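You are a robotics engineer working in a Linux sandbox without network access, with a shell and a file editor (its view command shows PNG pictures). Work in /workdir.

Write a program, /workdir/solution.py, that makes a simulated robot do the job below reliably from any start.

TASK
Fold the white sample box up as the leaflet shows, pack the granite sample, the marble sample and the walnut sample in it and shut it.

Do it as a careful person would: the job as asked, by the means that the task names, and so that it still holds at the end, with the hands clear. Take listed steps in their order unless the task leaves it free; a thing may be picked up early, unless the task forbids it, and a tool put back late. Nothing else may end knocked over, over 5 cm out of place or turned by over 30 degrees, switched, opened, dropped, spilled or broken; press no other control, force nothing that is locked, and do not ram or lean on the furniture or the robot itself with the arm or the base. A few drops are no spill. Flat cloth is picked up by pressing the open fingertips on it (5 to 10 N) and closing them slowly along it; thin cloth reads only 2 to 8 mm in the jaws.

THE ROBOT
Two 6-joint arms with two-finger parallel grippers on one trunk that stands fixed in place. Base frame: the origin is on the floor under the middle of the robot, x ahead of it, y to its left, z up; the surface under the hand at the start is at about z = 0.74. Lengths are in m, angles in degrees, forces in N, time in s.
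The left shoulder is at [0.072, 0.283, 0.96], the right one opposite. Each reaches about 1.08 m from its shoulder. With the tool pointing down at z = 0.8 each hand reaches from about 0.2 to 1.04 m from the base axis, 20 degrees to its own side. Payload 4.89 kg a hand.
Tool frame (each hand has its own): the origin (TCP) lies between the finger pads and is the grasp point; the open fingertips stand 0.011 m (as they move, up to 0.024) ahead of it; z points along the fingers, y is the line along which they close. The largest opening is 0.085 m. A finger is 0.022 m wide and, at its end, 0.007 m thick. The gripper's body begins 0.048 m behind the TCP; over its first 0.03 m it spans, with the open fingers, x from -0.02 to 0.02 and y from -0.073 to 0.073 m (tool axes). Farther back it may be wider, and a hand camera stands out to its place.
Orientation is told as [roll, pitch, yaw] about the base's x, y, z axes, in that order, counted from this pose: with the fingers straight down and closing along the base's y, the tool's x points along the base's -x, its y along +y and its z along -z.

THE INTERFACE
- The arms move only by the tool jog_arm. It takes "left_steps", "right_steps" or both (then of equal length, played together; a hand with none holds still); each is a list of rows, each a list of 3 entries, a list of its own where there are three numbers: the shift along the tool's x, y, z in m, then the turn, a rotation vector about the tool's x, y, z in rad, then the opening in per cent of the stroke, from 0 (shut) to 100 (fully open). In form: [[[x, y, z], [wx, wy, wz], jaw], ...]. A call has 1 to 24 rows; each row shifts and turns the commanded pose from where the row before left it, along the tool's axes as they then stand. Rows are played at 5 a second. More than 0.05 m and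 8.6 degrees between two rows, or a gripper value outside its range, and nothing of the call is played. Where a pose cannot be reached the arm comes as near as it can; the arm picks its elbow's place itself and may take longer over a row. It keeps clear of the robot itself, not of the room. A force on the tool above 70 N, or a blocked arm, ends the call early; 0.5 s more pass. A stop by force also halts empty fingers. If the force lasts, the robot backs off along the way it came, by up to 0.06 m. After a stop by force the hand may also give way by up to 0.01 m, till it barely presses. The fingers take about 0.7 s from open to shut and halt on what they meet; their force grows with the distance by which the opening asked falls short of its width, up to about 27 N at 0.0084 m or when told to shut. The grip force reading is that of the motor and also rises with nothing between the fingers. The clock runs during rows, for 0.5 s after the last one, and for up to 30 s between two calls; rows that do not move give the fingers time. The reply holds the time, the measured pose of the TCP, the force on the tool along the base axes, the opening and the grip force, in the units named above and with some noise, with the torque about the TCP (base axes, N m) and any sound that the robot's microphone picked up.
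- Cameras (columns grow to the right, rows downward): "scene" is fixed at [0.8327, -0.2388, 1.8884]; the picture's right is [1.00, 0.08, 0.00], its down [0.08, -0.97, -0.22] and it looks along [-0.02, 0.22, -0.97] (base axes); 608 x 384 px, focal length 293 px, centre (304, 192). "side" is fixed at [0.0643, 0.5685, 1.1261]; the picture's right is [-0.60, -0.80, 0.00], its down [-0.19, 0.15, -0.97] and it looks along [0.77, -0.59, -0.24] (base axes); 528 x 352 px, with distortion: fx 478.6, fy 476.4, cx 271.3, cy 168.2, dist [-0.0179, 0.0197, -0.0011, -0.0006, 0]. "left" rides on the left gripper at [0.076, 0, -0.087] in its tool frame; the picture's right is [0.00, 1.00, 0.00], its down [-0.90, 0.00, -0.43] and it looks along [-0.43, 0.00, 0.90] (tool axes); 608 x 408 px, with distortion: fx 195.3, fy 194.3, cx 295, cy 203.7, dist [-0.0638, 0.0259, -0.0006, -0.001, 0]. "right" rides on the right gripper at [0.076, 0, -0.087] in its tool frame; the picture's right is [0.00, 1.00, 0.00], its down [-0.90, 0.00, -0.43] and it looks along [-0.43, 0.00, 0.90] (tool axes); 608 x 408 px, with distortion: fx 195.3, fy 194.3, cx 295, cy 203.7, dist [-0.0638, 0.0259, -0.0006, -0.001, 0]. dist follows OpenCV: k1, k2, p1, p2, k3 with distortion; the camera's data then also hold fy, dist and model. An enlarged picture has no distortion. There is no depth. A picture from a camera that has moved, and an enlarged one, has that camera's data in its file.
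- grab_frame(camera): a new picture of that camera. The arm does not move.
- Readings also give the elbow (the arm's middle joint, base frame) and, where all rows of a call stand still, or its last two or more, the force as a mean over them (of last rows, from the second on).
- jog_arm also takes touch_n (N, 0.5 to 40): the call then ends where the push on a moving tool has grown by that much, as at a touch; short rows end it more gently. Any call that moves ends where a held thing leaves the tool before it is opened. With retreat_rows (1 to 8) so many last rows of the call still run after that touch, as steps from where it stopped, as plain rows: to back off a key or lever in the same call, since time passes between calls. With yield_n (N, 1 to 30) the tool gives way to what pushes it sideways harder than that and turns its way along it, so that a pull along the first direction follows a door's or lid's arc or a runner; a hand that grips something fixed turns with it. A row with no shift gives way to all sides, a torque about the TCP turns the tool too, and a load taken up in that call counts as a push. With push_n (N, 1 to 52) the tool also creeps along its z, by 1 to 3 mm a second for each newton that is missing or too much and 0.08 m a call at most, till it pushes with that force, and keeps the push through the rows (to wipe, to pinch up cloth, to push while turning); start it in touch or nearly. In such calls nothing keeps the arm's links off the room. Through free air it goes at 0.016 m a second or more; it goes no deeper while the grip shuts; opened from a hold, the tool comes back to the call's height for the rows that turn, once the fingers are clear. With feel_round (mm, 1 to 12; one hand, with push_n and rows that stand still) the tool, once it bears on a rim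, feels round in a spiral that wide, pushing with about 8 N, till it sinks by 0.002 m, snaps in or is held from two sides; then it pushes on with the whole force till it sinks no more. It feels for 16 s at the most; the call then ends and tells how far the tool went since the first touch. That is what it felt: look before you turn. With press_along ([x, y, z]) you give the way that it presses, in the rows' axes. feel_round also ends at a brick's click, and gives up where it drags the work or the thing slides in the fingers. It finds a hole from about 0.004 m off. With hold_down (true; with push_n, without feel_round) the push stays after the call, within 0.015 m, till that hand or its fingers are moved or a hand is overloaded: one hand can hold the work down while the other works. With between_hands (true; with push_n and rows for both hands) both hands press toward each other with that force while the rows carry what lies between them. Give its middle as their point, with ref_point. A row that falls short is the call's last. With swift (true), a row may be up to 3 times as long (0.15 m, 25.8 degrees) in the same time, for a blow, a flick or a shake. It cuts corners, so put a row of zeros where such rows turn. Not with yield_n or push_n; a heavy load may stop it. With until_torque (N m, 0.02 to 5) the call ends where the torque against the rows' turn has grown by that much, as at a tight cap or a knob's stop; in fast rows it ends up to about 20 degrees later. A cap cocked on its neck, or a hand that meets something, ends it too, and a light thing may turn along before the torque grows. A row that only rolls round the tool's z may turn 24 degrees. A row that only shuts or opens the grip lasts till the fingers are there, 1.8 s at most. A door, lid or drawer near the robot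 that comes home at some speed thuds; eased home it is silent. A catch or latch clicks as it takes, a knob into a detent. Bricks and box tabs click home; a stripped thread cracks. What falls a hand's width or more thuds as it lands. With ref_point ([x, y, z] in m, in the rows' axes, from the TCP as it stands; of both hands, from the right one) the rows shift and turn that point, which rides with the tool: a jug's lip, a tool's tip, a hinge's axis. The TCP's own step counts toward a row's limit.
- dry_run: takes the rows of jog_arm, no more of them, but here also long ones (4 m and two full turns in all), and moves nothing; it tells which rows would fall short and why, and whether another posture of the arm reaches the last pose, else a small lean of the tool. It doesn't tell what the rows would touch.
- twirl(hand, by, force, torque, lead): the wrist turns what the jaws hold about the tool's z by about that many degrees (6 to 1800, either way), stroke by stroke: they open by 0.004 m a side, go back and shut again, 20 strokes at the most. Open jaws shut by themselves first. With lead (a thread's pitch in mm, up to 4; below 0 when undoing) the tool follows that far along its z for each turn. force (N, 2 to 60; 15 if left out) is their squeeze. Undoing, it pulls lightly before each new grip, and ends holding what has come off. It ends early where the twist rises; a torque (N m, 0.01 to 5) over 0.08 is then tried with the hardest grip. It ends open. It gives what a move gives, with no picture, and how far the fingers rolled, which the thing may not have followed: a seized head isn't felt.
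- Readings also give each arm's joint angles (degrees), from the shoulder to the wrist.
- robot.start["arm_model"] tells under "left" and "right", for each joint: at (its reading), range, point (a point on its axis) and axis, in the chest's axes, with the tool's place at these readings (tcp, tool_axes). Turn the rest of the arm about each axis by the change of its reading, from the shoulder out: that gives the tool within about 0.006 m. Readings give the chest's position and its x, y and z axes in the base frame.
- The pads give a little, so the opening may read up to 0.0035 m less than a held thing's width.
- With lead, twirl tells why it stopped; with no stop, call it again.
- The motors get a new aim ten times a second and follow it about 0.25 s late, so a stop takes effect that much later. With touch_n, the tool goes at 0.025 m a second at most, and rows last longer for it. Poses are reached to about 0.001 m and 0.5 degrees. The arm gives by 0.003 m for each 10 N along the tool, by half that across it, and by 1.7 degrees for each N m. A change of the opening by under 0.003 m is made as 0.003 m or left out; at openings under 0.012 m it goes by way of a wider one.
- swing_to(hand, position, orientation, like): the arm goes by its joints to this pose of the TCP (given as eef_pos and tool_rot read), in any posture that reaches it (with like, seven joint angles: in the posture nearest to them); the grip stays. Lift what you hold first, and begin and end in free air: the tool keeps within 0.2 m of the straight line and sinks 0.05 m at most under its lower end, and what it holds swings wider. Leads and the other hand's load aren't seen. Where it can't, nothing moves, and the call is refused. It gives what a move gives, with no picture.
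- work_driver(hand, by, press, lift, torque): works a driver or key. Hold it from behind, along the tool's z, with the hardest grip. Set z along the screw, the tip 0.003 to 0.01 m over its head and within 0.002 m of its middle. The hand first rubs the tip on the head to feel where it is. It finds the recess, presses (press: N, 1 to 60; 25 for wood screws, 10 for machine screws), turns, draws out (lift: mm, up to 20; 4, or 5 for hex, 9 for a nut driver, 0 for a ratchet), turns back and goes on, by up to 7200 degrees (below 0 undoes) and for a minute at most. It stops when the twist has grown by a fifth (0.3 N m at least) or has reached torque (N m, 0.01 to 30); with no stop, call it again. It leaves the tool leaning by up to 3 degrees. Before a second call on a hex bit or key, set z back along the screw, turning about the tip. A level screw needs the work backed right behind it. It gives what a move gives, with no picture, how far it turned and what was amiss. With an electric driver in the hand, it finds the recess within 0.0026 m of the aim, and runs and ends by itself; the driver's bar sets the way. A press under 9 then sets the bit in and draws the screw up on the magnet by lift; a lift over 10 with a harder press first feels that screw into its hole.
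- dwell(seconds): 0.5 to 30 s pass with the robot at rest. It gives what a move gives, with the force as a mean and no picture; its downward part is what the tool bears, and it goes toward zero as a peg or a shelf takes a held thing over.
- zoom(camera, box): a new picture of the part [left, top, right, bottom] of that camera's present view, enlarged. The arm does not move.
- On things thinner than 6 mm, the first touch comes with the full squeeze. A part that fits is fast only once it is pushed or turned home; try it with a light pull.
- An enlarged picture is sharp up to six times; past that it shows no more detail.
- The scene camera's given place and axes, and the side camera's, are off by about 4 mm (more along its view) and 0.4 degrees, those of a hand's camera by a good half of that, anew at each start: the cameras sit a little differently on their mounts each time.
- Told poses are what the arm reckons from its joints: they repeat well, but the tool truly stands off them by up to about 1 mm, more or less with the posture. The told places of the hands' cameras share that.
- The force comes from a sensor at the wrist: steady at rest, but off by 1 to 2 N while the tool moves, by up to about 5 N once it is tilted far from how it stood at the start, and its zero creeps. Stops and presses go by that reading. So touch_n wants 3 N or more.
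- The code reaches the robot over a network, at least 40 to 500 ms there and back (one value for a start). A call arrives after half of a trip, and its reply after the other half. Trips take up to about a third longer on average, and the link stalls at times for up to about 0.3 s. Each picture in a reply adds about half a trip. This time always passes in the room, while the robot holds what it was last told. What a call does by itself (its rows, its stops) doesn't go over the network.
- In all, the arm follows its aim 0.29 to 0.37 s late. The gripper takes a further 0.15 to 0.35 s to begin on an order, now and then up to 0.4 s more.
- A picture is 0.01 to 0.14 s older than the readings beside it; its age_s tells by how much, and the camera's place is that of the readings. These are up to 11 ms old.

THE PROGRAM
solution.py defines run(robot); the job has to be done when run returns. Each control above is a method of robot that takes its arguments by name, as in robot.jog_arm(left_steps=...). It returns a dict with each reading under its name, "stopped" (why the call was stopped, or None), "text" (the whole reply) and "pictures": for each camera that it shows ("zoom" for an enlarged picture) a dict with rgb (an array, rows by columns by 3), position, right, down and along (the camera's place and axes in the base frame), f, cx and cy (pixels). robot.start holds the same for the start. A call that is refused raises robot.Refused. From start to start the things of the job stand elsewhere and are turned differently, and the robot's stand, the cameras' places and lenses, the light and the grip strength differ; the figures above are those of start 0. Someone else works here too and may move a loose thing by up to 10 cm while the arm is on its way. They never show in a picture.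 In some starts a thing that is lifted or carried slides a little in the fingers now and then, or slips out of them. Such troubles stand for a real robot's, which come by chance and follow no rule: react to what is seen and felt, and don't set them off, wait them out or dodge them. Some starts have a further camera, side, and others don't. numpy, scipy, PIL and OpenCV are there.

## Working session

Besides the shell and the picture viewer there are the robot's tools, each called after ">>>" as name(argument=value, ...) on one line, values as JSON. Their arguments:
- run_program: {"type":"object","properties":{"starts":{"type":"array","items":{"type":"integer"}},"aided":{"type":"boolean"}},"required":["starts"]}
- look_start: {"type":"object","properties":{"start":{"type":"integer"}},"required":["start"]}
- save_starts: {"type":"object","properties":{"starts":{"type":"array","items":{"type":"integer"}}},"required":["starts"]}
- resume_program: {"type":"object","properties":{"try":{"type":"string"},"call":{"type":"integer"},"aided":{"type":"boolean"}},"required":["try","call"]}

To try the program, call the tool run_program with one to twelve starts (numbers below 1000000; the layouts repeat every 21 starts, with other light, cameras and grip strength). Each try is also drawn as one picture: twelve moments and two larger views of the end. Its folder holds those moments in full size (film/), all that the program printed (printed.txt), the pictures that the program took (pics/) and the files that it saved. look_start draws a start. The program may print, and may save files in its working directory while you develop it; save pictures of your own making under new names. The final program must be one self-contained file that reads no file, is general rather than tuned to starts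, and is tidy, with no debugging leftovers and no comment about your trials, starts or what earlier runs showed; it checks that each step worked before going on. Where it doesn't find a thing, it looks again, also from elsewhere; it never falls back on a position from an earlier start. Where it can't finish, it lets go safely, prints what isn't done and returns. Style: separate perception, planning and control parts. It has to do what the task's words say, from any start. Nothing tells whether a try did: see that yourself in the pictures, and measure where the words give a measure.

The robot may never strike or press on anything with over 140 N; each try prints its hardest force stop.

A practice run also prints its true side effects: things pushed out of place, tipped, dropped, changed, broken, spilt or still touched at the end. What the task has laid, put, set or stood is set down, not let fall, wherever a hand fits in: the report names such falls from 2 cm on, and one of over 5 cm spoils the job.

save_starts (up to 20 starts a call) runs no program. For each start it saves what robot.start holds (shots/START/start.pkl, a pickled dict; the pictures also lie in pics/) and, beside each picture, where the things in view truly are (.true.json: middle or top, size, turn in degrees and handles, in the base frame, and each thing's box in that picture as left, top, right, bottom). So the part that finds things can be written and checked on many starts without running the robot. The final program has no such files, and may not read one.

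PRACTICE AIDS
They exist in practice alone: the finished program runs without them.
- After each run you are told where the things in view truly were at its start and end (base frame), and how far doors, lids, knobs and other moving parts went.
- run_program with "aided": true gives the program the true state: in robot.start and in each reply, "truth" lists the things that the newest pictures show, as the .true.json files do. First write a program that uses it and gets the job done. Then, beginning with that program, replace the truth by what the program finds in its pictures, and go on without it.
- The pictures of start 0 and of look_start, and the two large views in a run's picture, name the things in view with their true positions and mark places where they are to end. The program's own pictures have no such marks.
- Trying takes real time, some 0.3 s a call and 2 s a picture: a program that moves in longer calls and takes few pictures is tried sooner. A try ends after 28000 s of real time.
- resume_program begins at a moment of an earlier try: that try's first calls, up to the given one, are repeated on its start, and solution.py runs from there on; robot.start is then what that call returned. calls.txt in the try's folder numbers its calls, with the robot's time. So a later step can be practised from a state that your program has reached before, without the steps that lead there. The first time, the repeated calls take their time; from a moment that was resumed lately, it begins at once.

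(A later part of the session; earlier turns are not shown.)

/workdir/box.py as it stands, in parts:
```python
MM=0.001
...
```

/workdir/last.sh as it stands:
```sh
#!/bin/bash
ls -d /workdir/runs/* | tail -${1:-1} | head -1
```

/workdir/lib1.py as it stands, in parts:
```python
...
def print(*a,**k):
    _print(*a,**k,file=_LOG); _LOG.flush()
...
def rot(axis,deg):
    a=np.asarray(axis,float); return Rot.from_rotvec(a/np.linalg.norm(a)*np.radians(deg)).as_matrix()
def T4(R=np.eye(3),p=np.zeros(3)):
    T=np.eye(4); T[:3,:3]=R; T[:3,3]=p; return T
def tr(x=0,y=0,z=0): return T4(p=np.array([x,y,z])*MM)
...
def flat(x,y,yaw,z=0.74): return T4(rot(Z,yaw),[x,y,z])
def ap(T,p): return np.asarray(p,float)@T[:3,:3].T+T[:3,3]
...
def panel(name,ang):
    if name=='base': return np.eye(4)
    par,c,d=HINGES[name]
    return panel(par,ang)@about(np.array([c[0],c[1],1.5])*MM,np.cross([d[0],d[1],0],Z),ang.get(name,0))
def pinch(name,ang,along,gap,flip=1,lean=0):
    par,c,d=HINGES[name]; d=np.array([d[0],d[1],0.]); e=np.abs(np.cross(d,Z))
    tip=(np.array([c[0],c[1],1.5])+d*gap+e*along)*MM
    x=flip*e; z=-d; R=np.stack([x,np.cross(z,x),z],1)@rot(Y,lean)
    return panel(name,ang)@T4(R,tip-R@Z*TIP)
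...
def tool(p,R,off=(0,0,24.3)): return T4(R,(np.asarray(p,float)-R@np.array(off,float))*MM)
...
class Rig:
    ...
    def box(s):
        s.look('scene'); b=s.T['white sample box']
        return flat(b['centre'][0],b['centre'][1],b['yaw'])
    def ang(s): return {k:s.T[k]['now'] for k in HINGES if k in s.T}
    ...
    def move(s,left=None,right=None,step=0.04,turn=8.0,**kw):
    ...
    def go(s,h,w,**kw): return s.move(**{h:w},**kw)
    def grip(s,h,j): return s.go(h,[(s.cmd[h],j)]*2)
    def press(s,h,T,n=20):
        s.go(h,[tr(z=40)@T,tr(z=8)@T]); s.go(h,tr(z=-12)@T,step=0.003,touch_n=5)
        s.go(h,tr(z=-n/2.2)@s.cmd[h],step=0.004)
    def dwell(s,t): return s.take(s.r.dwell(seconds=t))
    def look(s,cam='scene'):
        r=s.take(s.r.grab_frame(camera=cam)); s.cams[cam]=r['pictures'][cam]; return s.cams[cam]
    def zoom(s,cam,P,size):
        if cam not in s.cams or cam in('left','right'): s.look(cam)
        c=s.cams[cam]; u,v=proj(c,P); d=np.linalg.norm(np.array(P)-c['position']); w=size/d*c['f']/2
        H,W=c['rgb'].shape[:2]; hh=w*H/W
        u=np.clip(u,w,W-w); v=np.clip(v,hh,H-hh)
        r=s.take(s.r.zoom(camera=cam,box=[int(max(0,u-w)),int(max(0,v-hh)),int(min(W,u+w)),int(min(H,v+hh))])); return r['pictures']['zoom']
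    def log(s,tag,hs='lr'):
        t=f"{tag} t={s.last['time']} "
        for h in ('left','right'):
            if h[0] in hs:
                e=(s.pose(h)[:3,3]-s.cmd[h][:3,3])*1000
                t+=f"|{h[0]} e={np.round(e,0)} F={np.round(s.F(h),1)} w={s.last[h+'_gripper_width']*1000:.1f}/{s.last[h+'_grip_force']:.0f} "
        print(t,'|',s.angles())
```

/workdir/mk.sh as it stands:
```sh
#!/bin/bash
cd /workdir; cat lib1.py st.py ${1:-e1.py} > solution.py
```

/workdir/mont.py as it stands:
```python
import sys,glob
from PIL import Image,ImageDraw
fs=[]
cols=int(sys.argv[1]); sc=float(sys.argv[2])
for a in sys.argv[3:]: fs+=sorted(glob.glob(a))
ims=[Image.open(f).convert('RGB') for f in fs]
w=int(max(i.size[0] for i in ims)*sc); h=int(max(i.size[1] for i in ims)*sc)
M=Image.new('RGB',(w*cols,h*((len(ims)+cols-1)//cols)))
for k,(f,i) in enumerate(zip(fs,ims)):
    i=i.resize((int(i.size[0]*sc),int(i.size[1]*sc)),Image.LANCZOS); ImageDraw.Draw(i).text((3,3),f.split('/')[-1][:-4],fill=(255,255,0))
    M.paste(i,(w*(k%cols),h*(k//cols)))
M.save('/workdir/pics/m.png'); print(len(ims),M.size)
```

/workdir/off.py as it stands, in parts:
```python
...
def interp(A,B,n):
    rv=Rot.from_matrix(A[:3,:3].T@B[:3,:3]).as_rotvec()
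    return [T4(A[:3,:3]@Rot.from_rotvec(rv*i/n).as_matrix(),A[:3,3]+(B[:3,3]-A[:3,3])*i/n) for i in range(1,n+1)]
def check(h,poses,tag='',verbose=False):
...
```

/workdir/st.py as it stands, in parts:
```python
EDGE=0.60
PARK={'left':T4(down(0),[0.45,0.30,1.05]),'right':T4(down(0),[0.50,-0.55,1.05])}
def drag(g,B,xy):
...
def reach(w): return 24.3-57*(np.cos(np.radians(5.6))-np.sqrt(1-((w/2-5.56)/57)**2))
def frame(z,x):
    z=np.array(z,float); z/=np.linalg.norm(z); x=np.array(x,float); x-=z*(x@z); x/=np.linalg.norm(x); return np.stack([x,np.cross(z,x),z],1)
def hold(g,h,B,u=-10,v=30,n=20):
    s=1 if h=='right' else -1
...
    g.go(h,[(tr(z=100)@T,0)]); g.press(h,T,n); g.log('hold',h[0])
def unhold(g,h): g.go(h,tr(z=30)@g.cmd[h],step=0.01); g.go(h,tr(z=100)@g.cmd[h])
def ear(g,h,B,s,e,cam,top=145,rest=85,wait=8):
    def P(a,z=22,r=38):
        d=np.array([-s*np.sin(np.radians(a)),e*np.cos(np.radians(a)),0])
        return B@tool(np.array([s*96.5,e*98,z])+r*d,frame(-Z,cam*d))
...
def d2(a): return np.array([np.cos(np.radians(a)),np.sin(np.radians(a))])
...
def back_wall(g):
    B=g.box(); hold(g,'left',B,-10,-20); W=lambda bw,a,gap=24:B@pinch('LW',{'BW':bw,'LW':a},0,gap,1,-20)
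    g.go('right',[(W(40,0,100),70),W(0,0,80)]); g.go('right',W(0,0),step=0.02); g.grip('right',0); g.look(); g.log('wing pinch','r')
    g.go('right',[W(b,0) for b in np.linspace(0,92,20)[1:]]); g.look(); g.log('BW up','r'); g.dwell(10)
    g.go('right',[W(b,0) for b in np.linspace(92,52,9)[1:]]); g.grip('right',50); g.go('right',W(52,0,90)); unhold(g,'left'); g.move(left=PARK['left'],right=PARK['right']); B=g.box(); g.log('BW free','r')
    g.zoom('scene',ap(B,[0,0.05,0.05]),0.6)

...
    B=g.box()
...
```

>>> resume_program(try="runs/017_start9", call=77, aided=true)

```text
start 9: the program ran to its end; ended at 321 s after 91 calls; force stops 0; side effects: none; picture: runs/021_start9/film.png
truly, at the start (base frame, m): white sample box middle [0.778, -0.201, 0.741], turned 178.0 degrees; granite sample middle [0.66, 0.168, 0.75], turned -73.0 degrees; white sample box inside top [0.778, -0.202, 0.743], turned 178.0 degrees; marble sample middle [0.778, 0.126, 0.75], turned 118.0 degrees; walnut sample middle [0.931, 0.078, 0.75], turned 153.0 degrees; white sample box right back ear middle [0.655, -0.318, 0.741], turned to 0.0 degrees (shut 90.0, open 0.0); white sample box right side middle [0.66, -0.196, 0.741], turned to 0.0 degrees (shut 90.0, open 0.0); white sample box back wall middle [0.773, -0.324, 0.741], turned to -0.0 degrees (shut 90.0, open 0.0); white sample box right lid wing middle [0.659, -0.44, 0.741], turned to 0.0 degrees (shut 90.0, open 0.0); white sample box right front ear middle [0.665, -0.071, 0.741], turned to 0.0 degrees (shut 90.0, open 0.0); white sample box lid middle [0.768, -0.442, 0.741], turned to 0.0 degrees (shut 90.0, open 0.0); white sample box front wall middle [0.783, -0.078, 0.741], turned to -0.0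 degrees (shut 90.0, open 0.0); white sample box wall top middle [0.784, -0.053, 0.741], turned to 0.0 degrees (shut 90.0, open 0.0); white sample box left back ear middle [0.89, -0.328, 0.741], turned to 0.0 degrees (shut 90.0, open 0.0); white sample box left side middle [0.896, -0.206, 0.741], turned to 0.0 degrees (shut 90.0, open 0.0); white sample box inner wall middle [0.785, -0.028, 0.741], turned to 0.0 degrees (shut 90.0, open 0.0)
truly, at the end (base frame, m): white sample box middle [0.766, -0.195, 0.742], turned 101.0 degrees; granite sample middle [0.66, 0.168, 0.75], turned -73.0 degrees; white sample box inside top [0.764, -0.195, 0.743], turned 101.0 degrees; marble sample middle [0.778, 0.126, 0.75], turned 118.0 degrees; walnut sample middle [0.931, 0.078, 0.75], turned 153.0 degrees; white sample box left lid wing middle [0.564, -0.347, 0.796], turned to -0.3 degrees (shut 90.0, open 0.0); white sample box lid flap middle [0.452, -0.258, 0.858], turned to 0.0 degrees (shut 90.0, open 0.0); white sample box lid middle [0.545, -0.239, 0.795], turned to 33.6 degrees (shut 90.0, open 0.0); white sample box left back ear middle [0.682, -0.286, 0.763], turned to 85.3 degrees (shut 90.0, open 0.0)
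truly, parts that move: white sample box right back ear turns from 90 (shut) to 0 (open) degrees: 0 at the start, -7.9 to 145.3 on the way, 85.6 at the end; white sample box right side turns from 90 (shut) to 0 (open) degrees: 0 at the start, 0 to 90.6 on the way, 89.6 at the end; white sample box back wall turns from 90 (shut) to 0 (open) degrees: -0 at the start, -1.3 to 12.4 on the way, 0.4 at the end; white sample box right lid wing turns from 90 (shut) to 0 (open) degrees: 0 at the start, 0 to 0 on the way, 0 at the end; white sample box right front ear turns from 90 (shut) to 0 (open) degrees: 0 at the start, 0 to 96.5 on the way, 89.5 at the end; white sample box lid turns from 90 (shut) to 0 (open) degrees: 0 at the start, -1.6 to 73.1 on the way, 33.6 at the end; white sample box front wall turns from 90 (shut) to 0 (open) degrees: -0 at the start, -0 to 90.9 on the way, 89.4 at the end; white sample box wall top turns from 90 (shut) to 0 (open) degrees: 0 at the start, 0 to 97.9 on the way, 82.5 at the end
```

```bash
cd /workdir; D=$(./last.sh); cat $D/log.txt | cut -c1-170; tail -3 $D/calls.txt | cut -c1-100;  python3 mont.py 3 0.7 "$D/pics/*zoom.png"
```

```text
   NOTE 164.2 4.13 times; it has an f, cx and cy of its own
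   NOTE 167.1 stopped in row 8 (left hand): the held thing left the tool; the commanded pose is now the measured one
rel154 t=168.1 |l e=[ 1. -1.  3.] F=[ 1.5 -2.1  5.3] w=26.5/4  | [0.669, -0.263, 0.741] y179.0 t0 RS=91 LS=91 RFE=91 LFE=91 RBE=-8 LBE=-10 FW=90 WT=98 IW=48
rock 12 t=169.3 |l e=[ 0. -2.  3.] F=[ 1.2 -5.4  2.8] w=20.7/43  | [0.668, -0.261, 0.742] y179.0 t0 RFE=90 LFE=90 FW=88 WT=97 IW=61
rock 6 t=170.5 |l e=[ 0. -1.  4.] F=[ 0.1 -2.1  6.8] w=20.5/42  | [0.668, -0.26, 0.741] y179.0 t0 
rock -4 t=171.9 |l e=[ 1. -1.  7.] F=[-2.9  3.4 13.5] w=20.5/43  | [0.668, -0.26, 0.741] y179.0 t0 RS=89 LS=89 RFE=91 LFE=91 FW=91 WT=88 IW=70
rock -12 t=173.1 |l e=[ 2.  0. 10.] F=[-1.7  8.6 18.6] w=22.8/42  | [0.669, -0.262, 0.741] y179.0 t0 RFE=92 LFE=92 WT=87 IW=72
rock 0 t=174.5 |l e=[ 2. -1. 10.] F=[ 2.7 -0.3 17.7] w=9.2/42  | [0.669, -0.265, 0.741] y179.0 t0 RFE=90 LFE=90 WT=69 IW=111
rock 12 t=175.9 |l e=[ 2. -3.  7.] F=[ 4.6 -9.8 11.7] w=12.9/43  | [0.669, -0.264, 0.743] y179.0 t1 FW=89 WT=65 IW=108 BW=-1
rock 6 t=177.1 |l e=[ 2. -2.  7.] F=[ 4.1 -5.8 13.3] w=11.3/42  | [0.669, -0.264, 0.742] y179.0 t0 WT=71 IW=106 BW=-0
rock -4 t=178.5 |l e=[2. 0. 7.] F=[-3.4  5.8 14.4] w=9.9/43  | [0.669, -0.264, 0.742] y179.0 t0 FW=91 WT=73 IW=107
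   NOTE 179.7 heard: click, click
rock -12 t=179.7 |l e=[ 2. -1.  9.] F=[-0.3  5.  19. ] w=13.1/43  | [0.669, -0.268, 0.742] y179.0 t0 WT=83 IW=97
rock 0 t=181.1 |l e=[ 1. -3.  7.] F=[ 3.  -6.6 11.9] w=9.7/43  | [0.669, -0.267, 0.742] y179.0 t0 FW=90
pressed t=191.3 |l e=[-0. -1.  8.] F=[-3.2  0.9 15.9] w=0.0/33  | [0.669, -0.267, 0.741] y179.0 t0 FW=91 IW=96
locked t=192.7 |l e=[-1.  0.  0.] F=[ 0.  -0.6 -0.8] w=0.0/32  | [0.669, -0.267, 0.741] y179.0 t0 FW=89
hold t=211.5 |l e=[-0.  0.  9.] F=[-3.2  0.5 16.2] w=0.0/33  | [0.669, -0.267, 0.741] y179.0 t0 
ear pinch t=218.0 |r e=[-0. -1. -0.] F=[-0.7  0.   0.6] w=3.2/38  | [0.669, -0.267, 0.741] y179.0 t0 
ear top t=223.0 |r e=[ 1.  0. -0.] F=[3.2 4.2 0.6] w=2.8/38  | [0.669, -0.267, 0.741] y179.0 t0 RBE=145
ear free t=237.6 |r e=[ 0. -1. -1.] F=[ 0.5 -0.1 -0.2] w=26.0/0  | [0.669, -0.268, 0.741] y179.0 t0 RBE=86
ear pinch t=244.2 |r e=[ 0. -2. -0.] F=[2.7 0.1 0.1] w=2.8/38  | [0.669, -0.268, 0.741] y179.0 t0 LBE=-8
ear top t=249.2 |r e=[-0.  0. -0.] F=[-2.2  6.3  2.4] w=3.2/38  | [0.67, -0.268, 0.741] y179.0 t0 LBE=145
ear free t=263.3 |r e=[-0. -3. -1.] F=[ 0.2 -0.4 -0.7] w=26.0/0  | [0.67, -0.268, 0.741] y179.0 t0 LS=90 LBE=85
back ears t=270.6 |l e=[ 1. -0.  0.] F=[ 0.6 -1.3 -0.8] w=0.0/32 |r e=[-0. -2. -1.] F=[0.4 0.2 0.2] w=26.0/0  | [0.67, -0.268, 0.741] y179.0 t0 
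turned t=290.1 |r e=[-0. -2. -0.] F=[ 0.5 -0.1  0. ] w=25.3/0  | [0.731, -0.181, 0.742] y90.0 t0 BW=-1
wing pinch t=298.0 |r e=[-0. -2. -0.] F=[-1.9 -0.7 -1.8] w=2.8/38  | [0.731, -0.181, 0.742] y90.0 t0 
BW up t=302.6 |r e=[ 1. -1. -1.] F=[-0.8  0.5 -1.4] w=2.8/37  | [0.774, -0.18, 0.755] y90.0 t8 BW=12 LID=72
BW free t=321.2 |r e=[ 1. -1.  0.] F=[0.2 0.2 0.2] w=42.8/0  | [0.766, -0.195, 0.742] y101.0 t0 BW=0 LID=34
166 321.2 s jog_arm
167 321.3 s grab_frame
168 321.4 s zoom
2 (1275, 268)
```

```bash
cd /workdir
grep -n "290\.[0-9] s" runs/021_start9/calls.txt; python3 - <<'E'
s=open('st.py').read()
a=s.index("def hold("); b=s.index("def unhold")
s=s[:a]+'''def hold(g,h,B,u=-10,v=30,n=20):
    s=1 if h=='right' else -1
    R=frame([0,s*np.sin(0.6),-np.cos(0.6)],[0,s,0]); T=tool(ap(B,np.array([u,v,9])*MM)/MM,R)
    g.go(h,[(tr(z=100)@T,0)]); g.press(h,T,n); g.log('hold',h[0])
'''+s[b:]
s=s.replace("    B=g.box(); W=lambda bw,a,gap=24","    B=g.box(); hold(g,'left',B,-10,-20); W=lambda bw,a,gap=24")
s=s.replace("g.go('right',PARK['right']); B=g.box(); g.log('BW free','r')","unhold(g,'left'); g.move(left=PARK['left'],right=PARK['right']); B=g.box(); g.log('BW free','r')")
s+='''
SLOTS=[(-32,-30,90),(32,-30,90),(0,50,0)]
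def pack(g):
    B=g.box()
    for n,(u,v,a) in zip(('granite','marble','walnut'),SLOTS):
        g.look(); t=g.T[n+' sample']; c=np.array(t['centre']); ax=np.r_[d2(t['yaw']+90),0]
        rad=c-[0.06,0.42,0]; rad[2]=0; rad/=np.linalg.norm(rad)
        if ax@rad<0: ax=-ax
        lean=np.radians(15); R=frame(ax*np.sin(lean)-Z*np.cos(lean),ax)
        if n=='walnut': R=rot(np.cross(rad,Z),5)@R
        G=tool([c[0]*1000,c[1]*1000,740+6],R,(0,0,reach(45)))
        g.go('left',[(tr(z=100)@G,80)]); g.go('left',G,step=0.02); g.grip('left',0); g.log('got '+n,'l')
        to=B[:3,:3]@np.r_[d2(a),0]
        if to@[0.7,-0.7,0]<0: to=-to
        p=ap(B,np.array([u,v,13.5])*MM); D=T4(rot(Z,np.degrees(np.arctan2(to[1],to[0])-np.arctan2(ax[1],ax[0]))),p)@T4(p=-c)
        g.go('left',[tr(z=65)@G,tr(z=62)@D@G]); g.go('left',D@G,step=0.012); g.log('set','l'); g.grip('left',62); g.go('left',tr(z=90)@D@G)
    g.go('left',PARK['left']); g.box(); g.log('packed','l')
def crease(g,B,name,ang0,ang1,top,rest,flip,lean,wait=8):
    mix=lambda k:{n:ang0[n]+(ang1[n]-ang0[n])*k for n in ang0}
    W=lambda a,gap=24:B@pinch(name,{**mix(min(1,a/100)),name:a},0,gap,flip,lean)
    g.go('right',[(tr(z=60)@W(0,100),80),W(0,80)]); g.go('right',W(0),step=0.02); g.grip('right',0); g.look(); g.log(name+' pinch','r')
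    g.go('right',[W(a) for a in np.linspace(0,top,24)[1:]]); g.look(); g.log('top','r'); g.dwell(wait)
    g.go('right',[W(a) for a in np.linspace(top,rest,9)[1:]]); g.grip('right',40); g.go('right',W(rest,90)); g.go('right',tr(z=80)@g.cmd['right']); g.look(); g.log('free','r')
def lidang(g):
    g.look('scene'); g.look('side'); a=g.ang(); return {k:a[k] for k in('BW','LID')}
def flaps(g):
    B=g.box(); a=lidang(g); crease(g,B,'LW',a,a,152,88,1,-20)
    B=g.box(); a=lidang(g); crease(g,B,'RW',a,a,152,88,1,-20)
    B=g.box(); a=lidang(g); crease(g,B,'FL',a,dict(BW=30,LID=3),155,92,1,0)
    g.go('right',PARK['right']); B=g.box(); g.zoom('scene',ap(B,[0,0.05,0.05]),0.6);g.zoom('side',ap(B,[0,0.05,0.05]),0.6); g.log('flaps')
def lid_pose(B,bw,lid,t,rho=165,off=0,u=0):
    th=bw+lid; P2=np.array([0,1.5])+43.1*d2(bw); n=d2(th-90); zd=-d2(90-t); o=d2(180-t)
    c=P2+rho*d2(th)+(1.5+off+4.3*abs(n@o))*n
    return B@tool([u,101.6+c[0],c[1]],frame([0,zd[0],zd[1]],[1,0,0]))
def shut(g):
    B=g.box(); a=lidang(g); P=lambda *a,**k:lid_pose(B,*a,**k)
    g.go('right',[(P(a['BW'],a['LID'],48,260,25),0)]); g.go('right',P(a['BW'],a['LID'],48,165,15),step=0.02)
    th0=a['BW']+a['LID']
    def cfg(th):
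        bw=np.interp(th,[th0,70,140],[a['BW'],max(a['BW'],65),90]); return P(bw,th-bw,np.interp(th,[70,160],[48,0]))
    for lo,hi in((th0,100),(100,120),(120,140),(140,160),(160,170),(170,180)):
        g.go('right',[cfg(t) for t in np.linspace(lo,hi,int((hi-lo)/3.5)+2)[1:]]); g.look(); g.log(f'shut {hi}','r')
        if hi in(140,170): g.zoom('side',ap(B,[0,0.0,0.05]),0.5)
    g.go('right',tr(z=-6)@g.cmd['right'],step=0.003); g.dwell(10); g.look(); g.log('pressed','r')
    g.go('right',tr(z=25)@g.cmd['right'],step=0.004); g.look(); g.log('eased','r'); g.go('right',tr(z=250)@g.cmd['right']); g.dwell(5); g.look(); g.log('released','r'); g.zoom('side',ap(B,[0,0.0,0.05]),0.5)
'''
open('st.py','w').write(s)
E
cat > e1.py <<'E'
def test(g):
    back_wall(g); pack(g); flaps(g); shut(g)
def run(robot):
    g=Rig(robot)
    try: test(g)
    except Abort as e: print('ABORT',e); g.look('scene'); g.log('abort')
E
./mk.sh
```

```text
153:153 290.1 s jog_arm
154:154 290.1 s grab_frame
155:155 290.2 s grab_frame
```

>>> resume_program(try="runs/021_start9", call=154, aided=true)

```text
start 9: the program ran to its end; ended at 379 s after 43 calls; force stops 0; side effects: walnut sample is still touched; picture: runs/022_start9/film.png
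truly, at the start (base frame, m): white sample box middle [0.778, -0.201, 0.741], turned 178.0 degrees; granite sample middle [0.66, 0.168, 0.75], turned -73.0 degrees; white sample box inside top [0.778, -0.202, 0.743], turned 178.0 degrees; marble sample middle [0.778, 0.126, 0.75], turned 118.0 degrees; walnut sample middle [0.931, 0.078, 0.75], turned 153.0 degrees; white sample box right back ear middle [0.655, -0.318, 0.741], turned to 0.0 degrees (shut 90.0, open 0.0); white sample box right side middle [0.66, -0.196, 0.741], turned to 0.0 degrees (shut 90.0, open 0.0); white sample box back wall middle [0.773, -0.324, 0.741], turned to -0.0 degrees (shut 90.0, open 0.0); white sample box right lid wing middle [0.659, -0.44, 0.741], turned to 0.0 degrees (shut 90.0, open 0.0); white sample box right front ear middle [0.665, -0.071, 0.741], turned to 0.0 degrees (shut 90.0, open 0.0); white sample box lid middle [0.768, -0.442, 0.741], turned to 0.0 degrees (shut 90.0, open 0.0); white sample box front wall middle [0.783, -0.078, 0.741], turned to -0.0 degrees (shut 90.0, open 0.0); white sample box wall top middle [0.784, -0.053, 0.741], turned to 0.0 degrees (shut 90.0, open 0.0); white sample box left back ear middle [0.89, -0.328, 0.741], turned to 0.0 degrees (shut 90.0, open 0.0); white sample box left side middle [0.896, -0.206, 0.741], turned to 0.0 degrees (shut 90.0, open 0.0); white sample box inner wall middle [0.785, -0.028, 0.741], turned to 0.0 degrees (shut 90.0, open 0.0)
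truly, at the end (base frame, m): white sample box middle [0.731, -0.181, 0.741], turned 90.0 degrees; granite sample middle [0.762, -0.214, 0.753], turned -90.0 degrees; white sample box inside top [0.73, -0.181, 0.743], turned 90.0 degrees; marble sample middle [0.762, -0.151, 0.753], turned 90.0 degrees; walnut sample middle [0.797, -0.07, 0.814], turned 70.0 degrees; white sample box right front ear middle [0.83, -0.111, 0.763], turned to 89.5 degrees (shut 90.0, open 0.0); white sample box right side middle [0.731, -0.084, 0.763], turned to 89.6 degrees (shut 90.0, open 0.0); white sample box wall top middle [0.83, -0.181, 0.785], turned to 82.5 degrees (shut 90.0, open 0.0); white sample box inner wall middle [0.826, -0.181, 0.764], turned to 96.4 degrees (shut 90.0, open 0.0); white sample box front wall middle [0.833, -0.181, 0.763], turned to 89.4 degrees (shut 90.0, open 0.0); white sample box right back ear middle [0.631, -0.108, 0.763], turned to 86.1 degrees (shut 90.0, open 0.0); white sample box left front ear middle [0.83, -0.25, 0.763], turned to 89.5 degrees (shut 90.0, open 0.0); white sample box back wall middle [0.612, -0.181, 0.754], turned to 36.5 degrees (shut 90.0, open 0.0); white sample box left side middle [0.731, -0.277, 0.763], turned to 90.0 degrees (shut 90.0, open 0.0); white sample box left back ear middle [0.631, -0.253, 0.763], turned to 86.0 degrees (shut 90.0, open 0.0); white sample box right lid wing middle [0.514, -0.072, 0.825], turned to 0.0 degrees (shut 90.0, open 0.0)
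truly, parts that move: white sample box right back ear turns from 90 (shut) to 0 (open) degrees: 0 at the start, -7.9 to 145.3 on the way, 86.1 at the end; white sample box right side turns from 90 (shut) to 0 (open) degrees: 0 at the start, 0 to 90.6 on the way, 89.6 at the end; white sample box back wall turns from 90 (shut) to 0 (open) degrees: -0 at the start, -1.3 to 88.3 on the way, 36.5 at the end; white sample box right lid wing turns from 90 (shut) to 0 (open) degrees: 0 at the start, 0 to 0 on the way, 0 at the end; white sample box right front ear turns from 90 (shut) to 0 (open) degrees: 0 at the start, 0 to 96.5 on the way, 89.5 at the end; white sample box lid turns from 90 (shut) to 0 (open) degrees: 0 at the start, -1.8 to 4.9 on the way, -0.8 at the end; white sample box front wall turns from 90 (shut) to 0 (open) degrees: -0 at the start, -0 to 90.9 on the way, 89.4 at the end; white sample box wall top turns from 90 (shut) to 0 (open) degrees: 0 at the start, 0 to 97.9 on the way, 82.5 at the end
```

```bash
cd /workdir; D=$(./last.sh); cat $D/log.txt | grep -v "times; it" | cut -c1-170; tail -3 $D/calls.txt | cut -c1-100;  python3 mont.py 3 0.7 "$D/pics/*zoom.png"
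```

```text
   NOTE 290.1 taken
hold t=299.5 |l e=[-0.  0.  9.] F=[-3.5  0.3 15.9] w=0.0/33  | [0.731, -0.181, 0.741] y90.0 t0 RS=90 LS=90 RFE=90 LFE=90 RBE=86 LBE=85 FW=89 WT=82 IW=96 LID=-2
wing pinch t=307.2 |r e=[-1. -0.  0.] F=[-2.3 -0.5 -0.9] w=2.8/38  | [0.731, -0.181, 0.741] y90.0 t0 LID=-0
BW up t=311.8 |r e=[ 0. -1.  0.] F=[-2.3 -0.5  1.1] w=3.2/37  | [0.732, -0.181, 0.741] y90.0 t0 RBE=89 BW=88 LID=5 LW=1
BW free t=335.4 |r e=[1. 1. 1.] F=[ 0.1  0.  -0.1] w=42.8/0  | [0.731, -0.181, 0.741] y90.0 t0 RBE=86 BW=36 LID=-1 LW=-0
got granite t=344.9 |l e=[-1. -1.  1.] F=[-0.7 -0.8 -0.2] w=44.9/42  | [0.731, -0.181, 0.741] y90.0 t0 
set t=350.8 |l e=[-1. -1.  0.] F=[-0.9 -0.3 -1. ] w=44.9/42  | [0.731, -0.181, 0.741] y90.0 t0 
got marble t=361.1 |l e=[-2. -1.  0.] F=[-2.3  0.3  1.4] w=45.3/43  | [0.731, -0.181, 0.741] y90.0 t0 
set t=365.5 |l e=[-1. -1. -0.] F=[-2.4  0.2  1.2] w=45.3/43  | [0.731, -0.181, 0.741] y90.0 t0 
got walnut t=375.0 |l e=[-1. -0.  0.] F=[-0.4  0.3 -0.2] w=46.0/43  | [0.731, -0.181, 0.741] y90.0 t0 
   NOTE 378.5 left hand out of reach, approached as far as the arm can: row 14 (row 14: joint 6 at its end (1 is at the shoulder); short by 0.016 m and 8.0 degrees)
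ABORT short
abort t=378.5 |l e=[0. 0. 0.] F=[-0.9  0.2 -1.2] w=46.0/42 |r e=[1. 1. 1.] F=[ 0.  -0.2  0.6] w=42.8/0  | [0.731, -0.181, 0.741] y90.0 t0 
195 375.0 s jog_arm
196 378.5 s jog_arm
197 378.6 s grab_frame
1 (1275, 268)
```

View /workdir/pics/m.png

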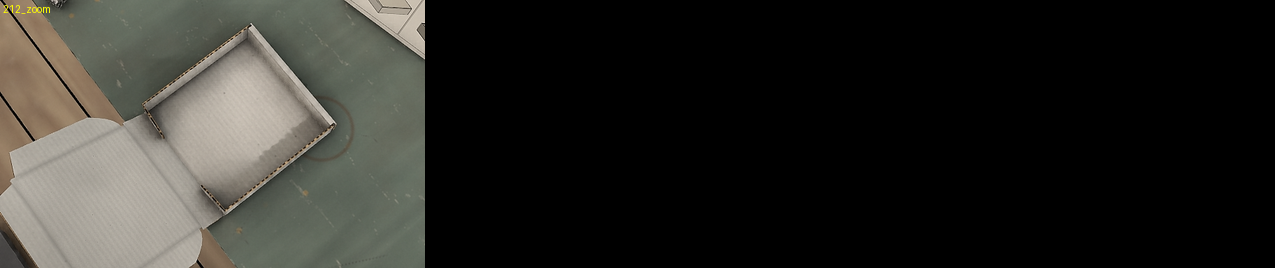

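```bash
cd /workdir; cat > e1.py <<'E'
def test(g):
    B=g.box(); t=g.T['walnut sample']; c=np.array(t['centre']); G=g.cmd['left']; g.jaw['left']=0
    D=T4(rot(Z,90-63),ap(B,np.array([0,50,13.5])*MM))@T4(p=-c)
    g.go('left',[tr(z=65)@G,tr(z=62)@D@G]); g.go('left',D@G,step=0.012); g.grip('left',62); g.go('left',tr(z=90)@D@G); g.go('left',PARK['left']); g.box(); g.log('packed','l')
    flaps(g); shut(g)
def run(robot):
    g=Rig(robot)
    try: test(g)
    except Abort as e: print('ABORT',e); g.look('scene'); g.log('abort')
E
./mk.sh
```

```text
(no output)
```

>>> resume_program(try="runs/022_start9", call=195, aided=true)

```text
start 9: the program ran to its end; ended at 418 s after 27 calls; force stops 0; side effects: none; picture: runs/023_start9/film.png
truly, at the start (base frame, m): white sample box middle [0.778, -0.201, 0.741], turned 178.0 degrees; granite sample middle [0.66, 0.168, 0.75], turned -73.0 degrees; white sample box inside top [0.778, -0.202, 0.743], turned 178.0 degrees; marble sample middle [0.778, 0.126, 0.75], turned 118.0 degrees; walnut sample middle [0.931, 0.078, 0.75], turned 153.0 degrees; white sample box right back ear middle [0.655, -0.318, 0.741], turned to 0.0 degrees (shut 90.0, open 0.0); white sample box right side middle [0.66, -0.196, 0.741], turned to 0.0 degrees (shut 90.0, open 0.0); white sample box back wall middle [0.773, -0.324, 0.741], turned to -0.0 degrees (shut 90.0, open 0.0); white sample box right lid wing middle [0.659, -0.44, 0.741], turned to 0.0 degrees (shut 90.0, open 0.0); white sample box right front ear middle [0.665, -0.071, 0.741], turned to 0.0 degrees (shut 90.0, open 0.0); white sample box lid middle [0.768, -0.442, 0.741], turned to 0.0 degrees (shut 90.0, open 0.0); white sample box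 front wall middle [0.783, -0.078, 0.741], turned to -0.0 degrees (shut 90.0, open 0.0); white sample box wall top middle [0.784, -0.053, 0.741], turned to 0.0 degrees (shut 90.0, open 0.0); white sample box left back ear middle [0.89, -0.328, 0.741], turned to 0.0 degrees (shut 90.0, open 0.0); white sample box left side middle [0.896, -0.206, 0.741], turned to 0.0 degrees (shut 90.0, open 0.0); white sample box inner wall middle [0.785, -0.028, 0.741], turned to 0.0 degrees (shut 90.0, open 0.0)
truly, at the end (base frame, m): white sample box middle [0.73, -0.175, 0.741], turned 91.0 degrees; granite sample middle [0.763, -0.21, 0.753], turned -90.0 degrees; white sample box inside top [0.728, -0.175, 0.743], turned 91.0 degrees; marble sample middle [0.76, -0.146, 0.753], turned 90.0 degrees; walnut sample middle [0.68, -0.177, 0.753], turned -179.0 degrees; white sample box right lid wing middle [0.509, -0.071, 0.822], turned to 0.0 degrees (shut 90.0, open 0.0); white sample box lid middle [0.514, -0.179, 0.821], turned to -0.6 degrees (shut 90.0, open 0.0); white sample box lid flap middle [0.42, -0.181, 0.885], turned to 0.0 degrees (shut 90.0, open 0.0); white sample box right back ear middle [0.629, -0.105, 0.763], turned to 86.0 degrees (shut 90.0, open 0.0); white sample box back wall middle [0.611, -0.178, 0.754], turned to 35.0 degrees (shut 90.0, open 0.0); white sample box right side middle [0.728, -0.079, 0.763], turned to 89.6 degrees (shut 90.0, open 0.0); white sample box left lid wing middle [0.522, -0.272, 0.836], turned to 86.7 degrees (shut 90.0, open 0.0); white sample box left back ear middle [0.632, -0.249, 0.763], turned to 85.9 degrees (shut 90.0, open 0.0); white sample box left side middle [0.732, -0.272, 0.763], turned to 90.0 degrees (shut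 90.0, open 0.0); white sample box wall top middle [0.829, -0.173, 0.785], turned to 82.5 degrees (shut 90.0, open 0.0); white sample box inner wall middle [0.825, -0.173, 0.764], turned to 96.4 degrees (shut 90.0, open 0.0)
truly, parts that move: white sample box right back ear turns from 90 (shut) to 0 (open) degrees: 0 at the start, 0 to 89.4 on the way, 86 at the end; white sample box right side turns from 90 (shut) to 0 (open) degrees: 0 at the start, 0 to 89.6 on the way, 89.6 at the end; white sample box back wall turns from 90 (shut) to 0 (open) degrees: -0 at the start, -1.1 to 88.3 on the way, 35 at the end; white sample box right lid wing turns from 90 (shut) to 0 (open) degrees: 0 at the start, 0 to 0 on the way, 0 at the end; white sample box right front ear turns from 90 (shut) to 0 (open) degrees: 0 at the start, 0 to 0 on the way, 0 at the end; white sample box lid turns from 90 (shut) to 0 (open) degrees: 0 at the start, -1.8 to 5.2 on the way, -0.6 at the end; white sample box front wall turns from 90 (shut) to 0 (open) degrees: -0 at the start, -0 to 89.4 on the way, 89.4 at the end; white sample box wall top turns from 90 (shut) to 0 (open) degrees: 0 at the start, 0 to 82.5 on the way, 82.5 at the end
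```

```bash
cd /workdir; D=$(./last.sh); cat $D/log.txt | grep -v "times; it" | cut -c1-170; tail -3 $D/calls.txt | cut -c1-100;  python3 mont.py 3 0.7 "$D/pics/*zoom.png"
```

```text
packed t=386.4 |l e=[ 1. -1.  0.] F=[-0.3 -0.7 -0.2] w=52.4/0  | [0.731, -0.181, 0.741] y90.0 t0 RS=90 LS=90 RBE=86 LBE=86 FW=89 WT=82 IW=96 BW=36
LW pinch t=393.7 |r e=[-1.  0.  0.] F=[-1.1 -1.  -1.7] w=2.8/37  | [0.731, -0.181, 0.741] y90.0 t0 
top t=399.1 |r e=[-0.  1.  1.] F=[-2.  -1.4  4.4] w=3.2/38  | [0.732, -0.176, 0.743] y92.0 t1 BW=30 LID=5 LW=147
free t=414.0 |r e=[-1.  1.  0.] F=[ 0.4  0.7 -0.1] w=34.0/0  | [0.73, -0.175, 0.741] y91.0 t0 BW=35 LID=-1 LW=87
   NOTE 417.4 right hand out of reach, approached as far as the arm can: row 11 (row 11: the arm would meet the other arm; short by 0.018 m and 5.0 degrees)
ABORT short
abort t=417.4 |l e=[ 1. -1.  0.] F=[-0.5 -0.7 -0.1] w=52.4/0 |r e=[0. 0. 0.] F=[-3.6 -0.7  1.9] w=68.1/0  | [0.73, -0.175, 0.741] y91.0 t0 
220 414.3 s grab_frame
221 417.4 s jog_arm
222 417.5 s grab_frameTraceback (most recent call last):
  File "/workdir/mont.py", line 7, in <module>
    w=int(max(i.size[0] for i in ims)*sc); h=int(max(i.size[1] for i in ims)*sc)
          ~~~^^^^^^^^^^^^^^^^^^^^^^^^
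ValueError: max() iterable argument is empty
```

View /workdir/pics/m.png

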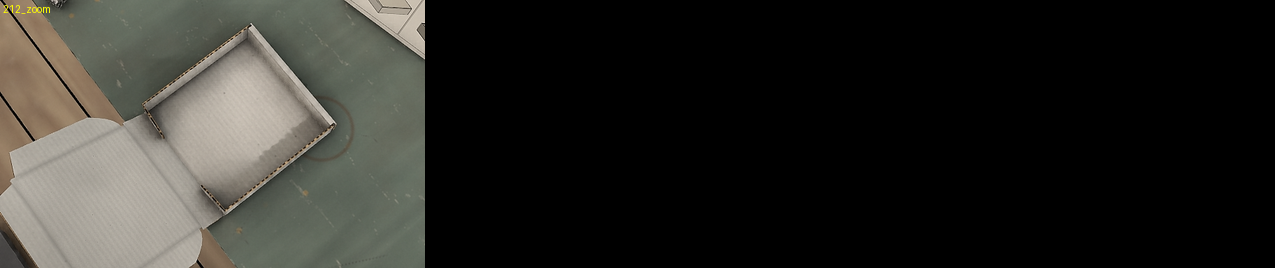

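```bash
cd /workdir; sed -i "s/PARK={'left':T4(down(0),\[0.45,0.30,1.05\])/PARK={'left':T4(down(0),[0.42,0.68,1.05])/" st.py; cat > e1.py <<'E'
def test(g):
    g.go('left',PARK['left'])
    B=g.box(); a=lidang(g); crease(g,B,'RW',a,a,152,88,1,-20)
    B=g.box(); a=lidang(g); crease(g,B,'FL',a,dict(BW=30,LID=3),155,92,1,0)
    g.go('right',PARK['right']); B=g.box(); g.zoom('scene',ap(B,[0,0.05,0.05]),0.6);g.zoom('side',ap(B,[0,0.05,0.05]),0.6); g.log('flaps')
    shut(g)
def run(robot):
    g=Rig(robot)
    try: test(g)
    except Abort as e: print('ABORT',e); g.look('scene'); g.log('abort')
E
./mk.sh; cat > rep.sh <<'E'
#!/bin/bash
cd /workdir; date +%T; D=$(./last.sh); grep -v "times; it\|NOTE.*taken" $D/log.txt | cut -c1-${W:-170} | tail -${N:-60}; tail -1 $D/calls.txt | cut -c1-100; ls $D/pics/*zoom.png >/dev/null 2>&1 && python3 mont.py 3 0.7 "$D/pics/*zoom.png"; true
E
chmod +x rep.sh
```

```text
(no output)
```

>>> resume_program(try="runs/023_start9", call=220, aided=true)

```text
start 9: the program ran to its end; ended at 479 s after 40 calls; force stops 0; side effects: none; picture: runs/024_start9/film.png
truly, at the start (base frame, m): white sample box middle [0.778, -0.201, 0.741], turned 178.0 degrees; granite sample middle [0.66, 0.168, 0.75], turned -73.0 degrees; white sample box inside top [0.778, -0.202, 0.743], turned 178.0 degrees; marble sample middle [0.778, 0.126, 0.75], turned 118.0 degrees; walnut sample middle [0.931, 0.078, 0.75], turned 153.0 degrees; white sample box right back ear middle [0.655, -0.318, 0.741], turned to 0.0 degrees (shut 90.0, open 0.0); white sample box right side middle [0.66, -0.196, 0.741], turned to 0.0 degrees (shut 90.0, open 0.0); white sample box back wall middle [0.773, -0.324, 0.741], turned to -0.0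 degrees (shut 90.0, open 0.0); white sample box right lid wing middle [0.659, -0.44, 0.741], turned to 0.0 degrees (shut 90.0, open 0.0); white sample box right front ear middle [0.665, -0.071, 0.741], turned to 0.0 degrees (shut 90.0, open 0.0); white sample box lid middle [0.768, -0.442, 0.741], turned to 0.0 degrees (shut 90.0, open 0.0); white sample box front wall middle [0.783, -0.078, 0.741], turned to -0.0 degrees (shut 90.0, open 0.0); white sample box wall top middle [0.784, -0.053, 0.741], turned to 0.0 degrees (shut 90.0, open 0.0); white sample box left back ear middle [0.89, -0.328, 0.741], turned to 0.0 degrees (shut 90.0, open 0.0); white sample box left side middle [0.896, -0.206, 0.741], turned to 0.0 degrees (shut 90.0, open 0.0); white sample box inner wall middle [0.785, -0.028, 0.741], turned to 0.0 degrees (shut 90.0, open 0.0)
truly, at the end (base frame, m): white sample box middle [0.731, -0.18, 0.741], turned 90.0 degrees; granite sample middle [0.763, -0.215, 0.753], turned -91.0 degrees; white sample box inside top [0.729, -0.18, 0.743], turned 90.0 degrees; marble sample middle [0.76, -0.151, 0.753], turned 90.0 degrees; walnut sample middle [0.681, -0.181, 0.753], turned 180.0 degrees; white sample box lid flap middle [0.436, -0.179, 0.878], turned to 88.9 degrees (shut 90.0, open 0.0); white sample box left lid wing middle [0.515, -0.273, 0.829], turned to 86.7 degrees (shut 90.0, open 0.0); white sample box lid middle [0.509, -0.18, 0.813], turned to 3.2 degrees (shut 90.0, open 0.0); white sample box right lid wing middle [0.516, -0.087, 0.829], turned to 86.8 degrees (shut 90.0, open 0.0); white sample box left back ear middle [0.63, -0.252, 0.763], turned to 85.8 degrees (shut 90.0, open 0.0); white sample box back wall middle [0.61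, -0.18, 0.752], turned to 28.5 degrees (shut 90.0, open 0.0); white sample box right back ear middle [0.631, -0.108, 0.763], turned to 85.9 degrees (shut 90.0, open 0.0); white sample box left side middle [0.73, -0.277, 0.763], turned to 89.9 degrees (shut 90.0, open 0.0); white sample box right side middle [0.731, -0.084, 0.763], turned to 89.6 degrees (shut 90.0, open 0.0)
truly, parts that move: white sample box right back ear turns from 90 (shut) to 0 (open) degrees: 0 at the start, 0 to 86.1 on the way, 85.9 at the end; white sample box right side turns from 90 (shut) to 0 (open) degrees: 0 at the start, 0 to 89.6 on the way, 89.6 at the end; white sample box back wall turns from 90 (shut) to 0 (open) degrees: -0 at the start, -0 to 36.5 on the way, 28.5 at the end; white sample box right lid wing turns from 90 (shut) to 0 (open) degrees: 0 at the start, 0 to 146.8 on the way, 86.8 at the end; white sample box right front ear turns from 90 (shut) to 0 (open) degrees: 0 at the start, 0 to 0 on the way, 0 at the end; white sample box lid turns from 90 (shut) to 0 (open) degrees: 0 at the start, -2.1 to 16.4 on the way, 3.2 at the end; white sample box front wall turns from 90 (shut) to 0 (open) degrees: -0 at the start, -0 to 89.4 on the way, 89.4 at the end; white sample box wall top turns from 90 (shut) to 0 (open) degrees: 0 at the start, 0 to 82.5 on the way, 82.5 at the end
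```

```bash
/workdir/rep.sh
```

```text
22:09:27
RW pinch t=424.3 |r e=[ 1. -0. -0.] F=[-4.  -0.3  1.7] w=2.8/38  | [0.73, -0.175, 0.741] y91.0 t0 RS=90 LS=90 RBE=86 LBE=86 WT=82 IW=96 BW=36 LID=-1 LW=87
top t=429.7 |r e=[1. 0. 0.] F=[0.4 2.2 1.8] w=3.2/38  | [0.731, -0.179, 0.744] y90.0 t2 BW=28 LID=6 RW=147
free t=444.4 |r e=[-0. -0. -0.] F=[ 0.8  0.4 -0.4] w=34.0/0  | [0.729, -0.18, 0.741] y90.0 t0 BW=36 LID=-2 RW=87
FL pinch t=452.1 |r e=[-0. -0. -1.] F=[-3.3 -2.1  0.9] w=2.8/38  | [0.729, -0.18, 0.741] y90.0 t0 
top t=457.5 |r e=[ 2. -0.  3.] F=[-0.7  2.   4.6] w=2.8/38  | [0.728, -0.18, 0.741] y90.0 t0 BW=20 LID=15 FL=149
free t=472.2 |r e=[ 0. -1. -1.] F=[ 1.1  1.6 -0.7] w=34.0/0  | [0.731, -0.18, 0.741] y90.0 t0 BW=28 LID=3 FL=89
flaps t=475.4 |l e=[-1.  0.  2.] F=[-0.2 -0.9 -0.7] w=52.4/0 |r e=[-2. -1. -1.] F=[0.5 0.1 0.4] w=34.0/0  | [0.731, -0.18, 0.741] y90.0 t0 
   NOTE 478.4 right hand out of reach, approached as far as the arm can: row 9 (row 9: the arm would meet the robot's body; short by 0.01 m and 2.0 degrees)
ABORT short
abort t=478.4 |l e=[-1.  0.  2.] F=[-0.1 -0.7 -0.2] w=52.4/0 |r e=[0. 0. 0.] F=[-1.1 -1.6  1.1] w=0.0/34  | [0.731, -0.18, 0.741] y90.0 t0 
260 478.5 s grab_frame
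2 (1275, 268)
```

```bash
cd /workdir; python3 - <<'E'
s=open('st.py').read()
a=s.index("def lid_pose(")
s=s[:a]+'''def lid_pose(B,bw,lid,be,u=-70,off=0,rho=165):
    c,s=d2(be)
    return B@panel('LID',dict(BW=bw,LID=lid))@tool([u,144.7+rho,-4.3*c-off],frame([c,0,s],Y))
def shut(g):
    B=g.box(); a=lidang(g); P=lambda *a,**k:lid_pose(B,*a,**k)
    g.go('right',[(tr(z=60)@P(a['BW'],a['LID'],0,-150,15),0),P(a['BW'],a['LID'],0,-140,18)]); g.go('right',P(a['BW'],a['LID'],0,-70,18),step=0.02)
    th0=a['BW']+a['LID']
    def cfg(th):
        bw=np.interp(th,[th0,80,140],[a['BW'],65,90]); return P(bw,th-bw,np.interp(th,[70,170],[0,70]),np.interp(th,[120,165],[-70,0]))
    for lo,hi in((th0,100),(100,120),(120,140),(140,160),(160,170),(170,180)):
        g.go('right',[cfg(t) for t in np.linspace(lo,hi,int((hi-lo)/3.5)+2)[1:]]); g.look(); g.look('side'); g.log(f'shut {hi}','r')
        if hi in(140,170): g.zoom('side',ap(B,[0,0.0,0.05]),0.5)
    g.go('right',tr(z=-6)@g.cmd['right'],step=0.003); g.dwell(10); g.look(); g.log('pressed','r')
    g.go('right',tr(z=25)@g.cmd['right'],step=0.004); g.look(); g.look('side'); g.log('eased','r'); g.go('right',tr(z=250)@g.cmd['right']); g.dwell(5); g.look(); g.look('side'); g.log('released','r'); g.zoom('side',ap(B,[0,0.0,0.05]),0.5)
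'''
open('st.py','w').write(s)
E
cat > e1.py <<'E'
def run(robot):
    g=Rig(robot)
    try: shut(g)
    except Abort as e: print('ABORT',e); g.look('scene'); g.log('abort')
E
./mk.sh; tail -9 runs/024_start9/calls.txt; cat > /tmp/c.py <<'E'
exec(open('/workdir/off.py').read()); exec(open('/workdir/st.py').read())
B=flat(0.73,-0.18,90)
def cfg(th):
    bw=np.interp(th,[31,80,140],[28,65,90]); return lid_pose(B,bw,th-bw,np.interp(th,[70,170],[0,70]),np.interp(th,[120,165],[-70,0]))
check('right',[PARK['right']]+[cfg(t) for t in (31,60,90,120,150,180)],verbose=True)
E
python3 /tmp/c.py
```

```text
252 475.4 s jog_arm
253 475.4 s grab_frame
254 475.5 s zoom
255 475.6 s zoom
256 475.7 s grab_frame
257 475.8 s grab_frame
258 475.9 s grab_frame
259 478.4 s jog_arm
260 478.5 s grab_frame
   0 [-33.  -6. 109. 103.  90. -33.] w1 [ 0.35 -0.6   1.29] w2 [ 0.42 -0.49  1.29]
   0 [-34.  34. 126.  70.  34. -59.] w1 [ 0.38 -0.62  0.94] w2 [ 0.45 -0.52  0.94]
   0 [-29.  30. 114.  53.  29. -30.] w1 [ 0.45 -0.63  1.01] w2 [ 0.51 -0.52  1.01]
   0 [-26.  29. 108.  47.  12.  -0.] w1 [ 0.49 -0.62  1.05] w2 [ 0.54 -0.51  1.05]
   0 [-21.  35. 120. 187.  20. 148.] w1 [ 0.44 -0.56  0.95] w2 [ 0.49 -0.44  0.95]
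   0 [ -6.  34. 104. 165.  53. 173.] w1 [ 0.56 -0.47  1.02] w2 [ 0.57 -0.34  1.02]
   33 [  1.  47.  77. 124.  70. 175.] w1 [ 0.7  -0.4   1.04] w2 [ 0.69 -0.27  1.04]
 err 33 qmin [-34.  -6.  77.  47.  12. -59.] qmax [  1.  47. 126. 187.  90. 175.]
```

```bash
cd /workdir; python3 - <<'E'
s=open('st.py').read()
s=s.replace("def lid_pose(B,bw,lid,be,u=-70,off=0,rho=165):\n    c,s=d2(be)\n","def lid_pose(B,bw,lid,be,u=-70,off=0,rho=160,la=40,cam=1):\n    c,s=d2(be); cl,sl=d2(la*np.interp(be,[10,70],[1,0]))\n").replace("frame([c,0,s],Y))","frame([c*cl,-sl,s*cl],cam*Y))")
open('st.py','w').write(s)
E
cat > /tmp/c.py <<'E'
exec(open('/workdir/off.py').read()); exec(open('/workdir/st.py').read())
B=flat(0.73,-0.18,90)
for cam in(1,-1):
  def cfg(th):
    bw=np.interp(th,[31,80,140],[28,65,90]); return lid_pose(B,bw,th-bw,np.interp(th,[70,170],[0,70]),np.interp(th,[120,165],[-70,0]),cam=cam)
  check('right',[PARK['right']]+[cfg(t) for t in (31,60,90,120,150,180)],verbose=True)
E
python3 /tmp/c.py
```

```text
   0 [-33.  -6. 109. 103.  90. -33.] w1 [ 0.35 -0.6   1.29] w2 [ 0.42 -0.49  1.29]
   13 [-41.  28. 164. 179.  20.   9.] w1 [ 0.15 -0.49  0.95] w2 [ 0.24 -0.4   0.95]
   0 [-26.   2. 142. 139.  34.  46.] w1 [ 0.28 -0.52  1.07] w2 [ 0.34 -0.41  1.07]
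   0 [-20.  12. 120. 124.  38.  81.] w1 [ 0.42 -0.54  1.12] w2 [ 0.46 -0.42  1.12]
   0 [-17.  23. 110. 136.  37. 125.] w1 [ 0.5  -0.54  1.08] w2 [ 0.53 -0.42  1.08]
   0 [ -6.  34.  98. 147.  55. 167.] w1 [ 0.58 -0.47  1.05] w2 [ 0.6  -0.34  1.05]
   33 [  1.  46.  78. 124.  70. 175.] w1 [ 0.69 -0.4   1.04] w2 [ 0.69 -0.27  1.04]
 err 33 qmin [-41.  -6.  78. 103.  20. -33.] qmax [  1.  46. 164. 179.  90. 175.]
   0 [-33.  -6. 109. 103.  90. -33.] w1 [ 0.35 -0.6   1.29] w2 [ 0.42 -0.49  1.29]
   40 [ -41.   28.  164.  179.   20. -171.] w1 [ 0.15 -0.49  0.95] w2 [ 0.24 -0.4   0.95]
   0 [ -26.    2.  142.  139.   34. -134.] w1 [ 0.28 -0.52  1.07] w2 [ 0.34 -0.41  1.07]
   0 [-20.  12. 120. 124.  38. -99.] w1 [ 0.42 -0.54  1.12] w2 [ 0.46 -0.42  1.12]
   0 [-17.  23. 110. 136.  37. -55.] w1 [ 0.5  -0.54  1.08] w2 [ 0.53 -0.42  1.08]
   0 [ -6.  34.  98. 147.  55. -13.] w1 [ 0.58 -0.47  1.05] w2 [ 0.6  -0.34  1.05]
   0 [  1.  46.  78. 124.  70.   1.] w1 [ 0.69 -0.4   1.04] w2 [ 0.69 -0.27  1.04]
 err 40 qmin [ -41.   -6.   78.  103.   20. -171.] qmax [  1.  46. 164. 179.  90.   1.]
```

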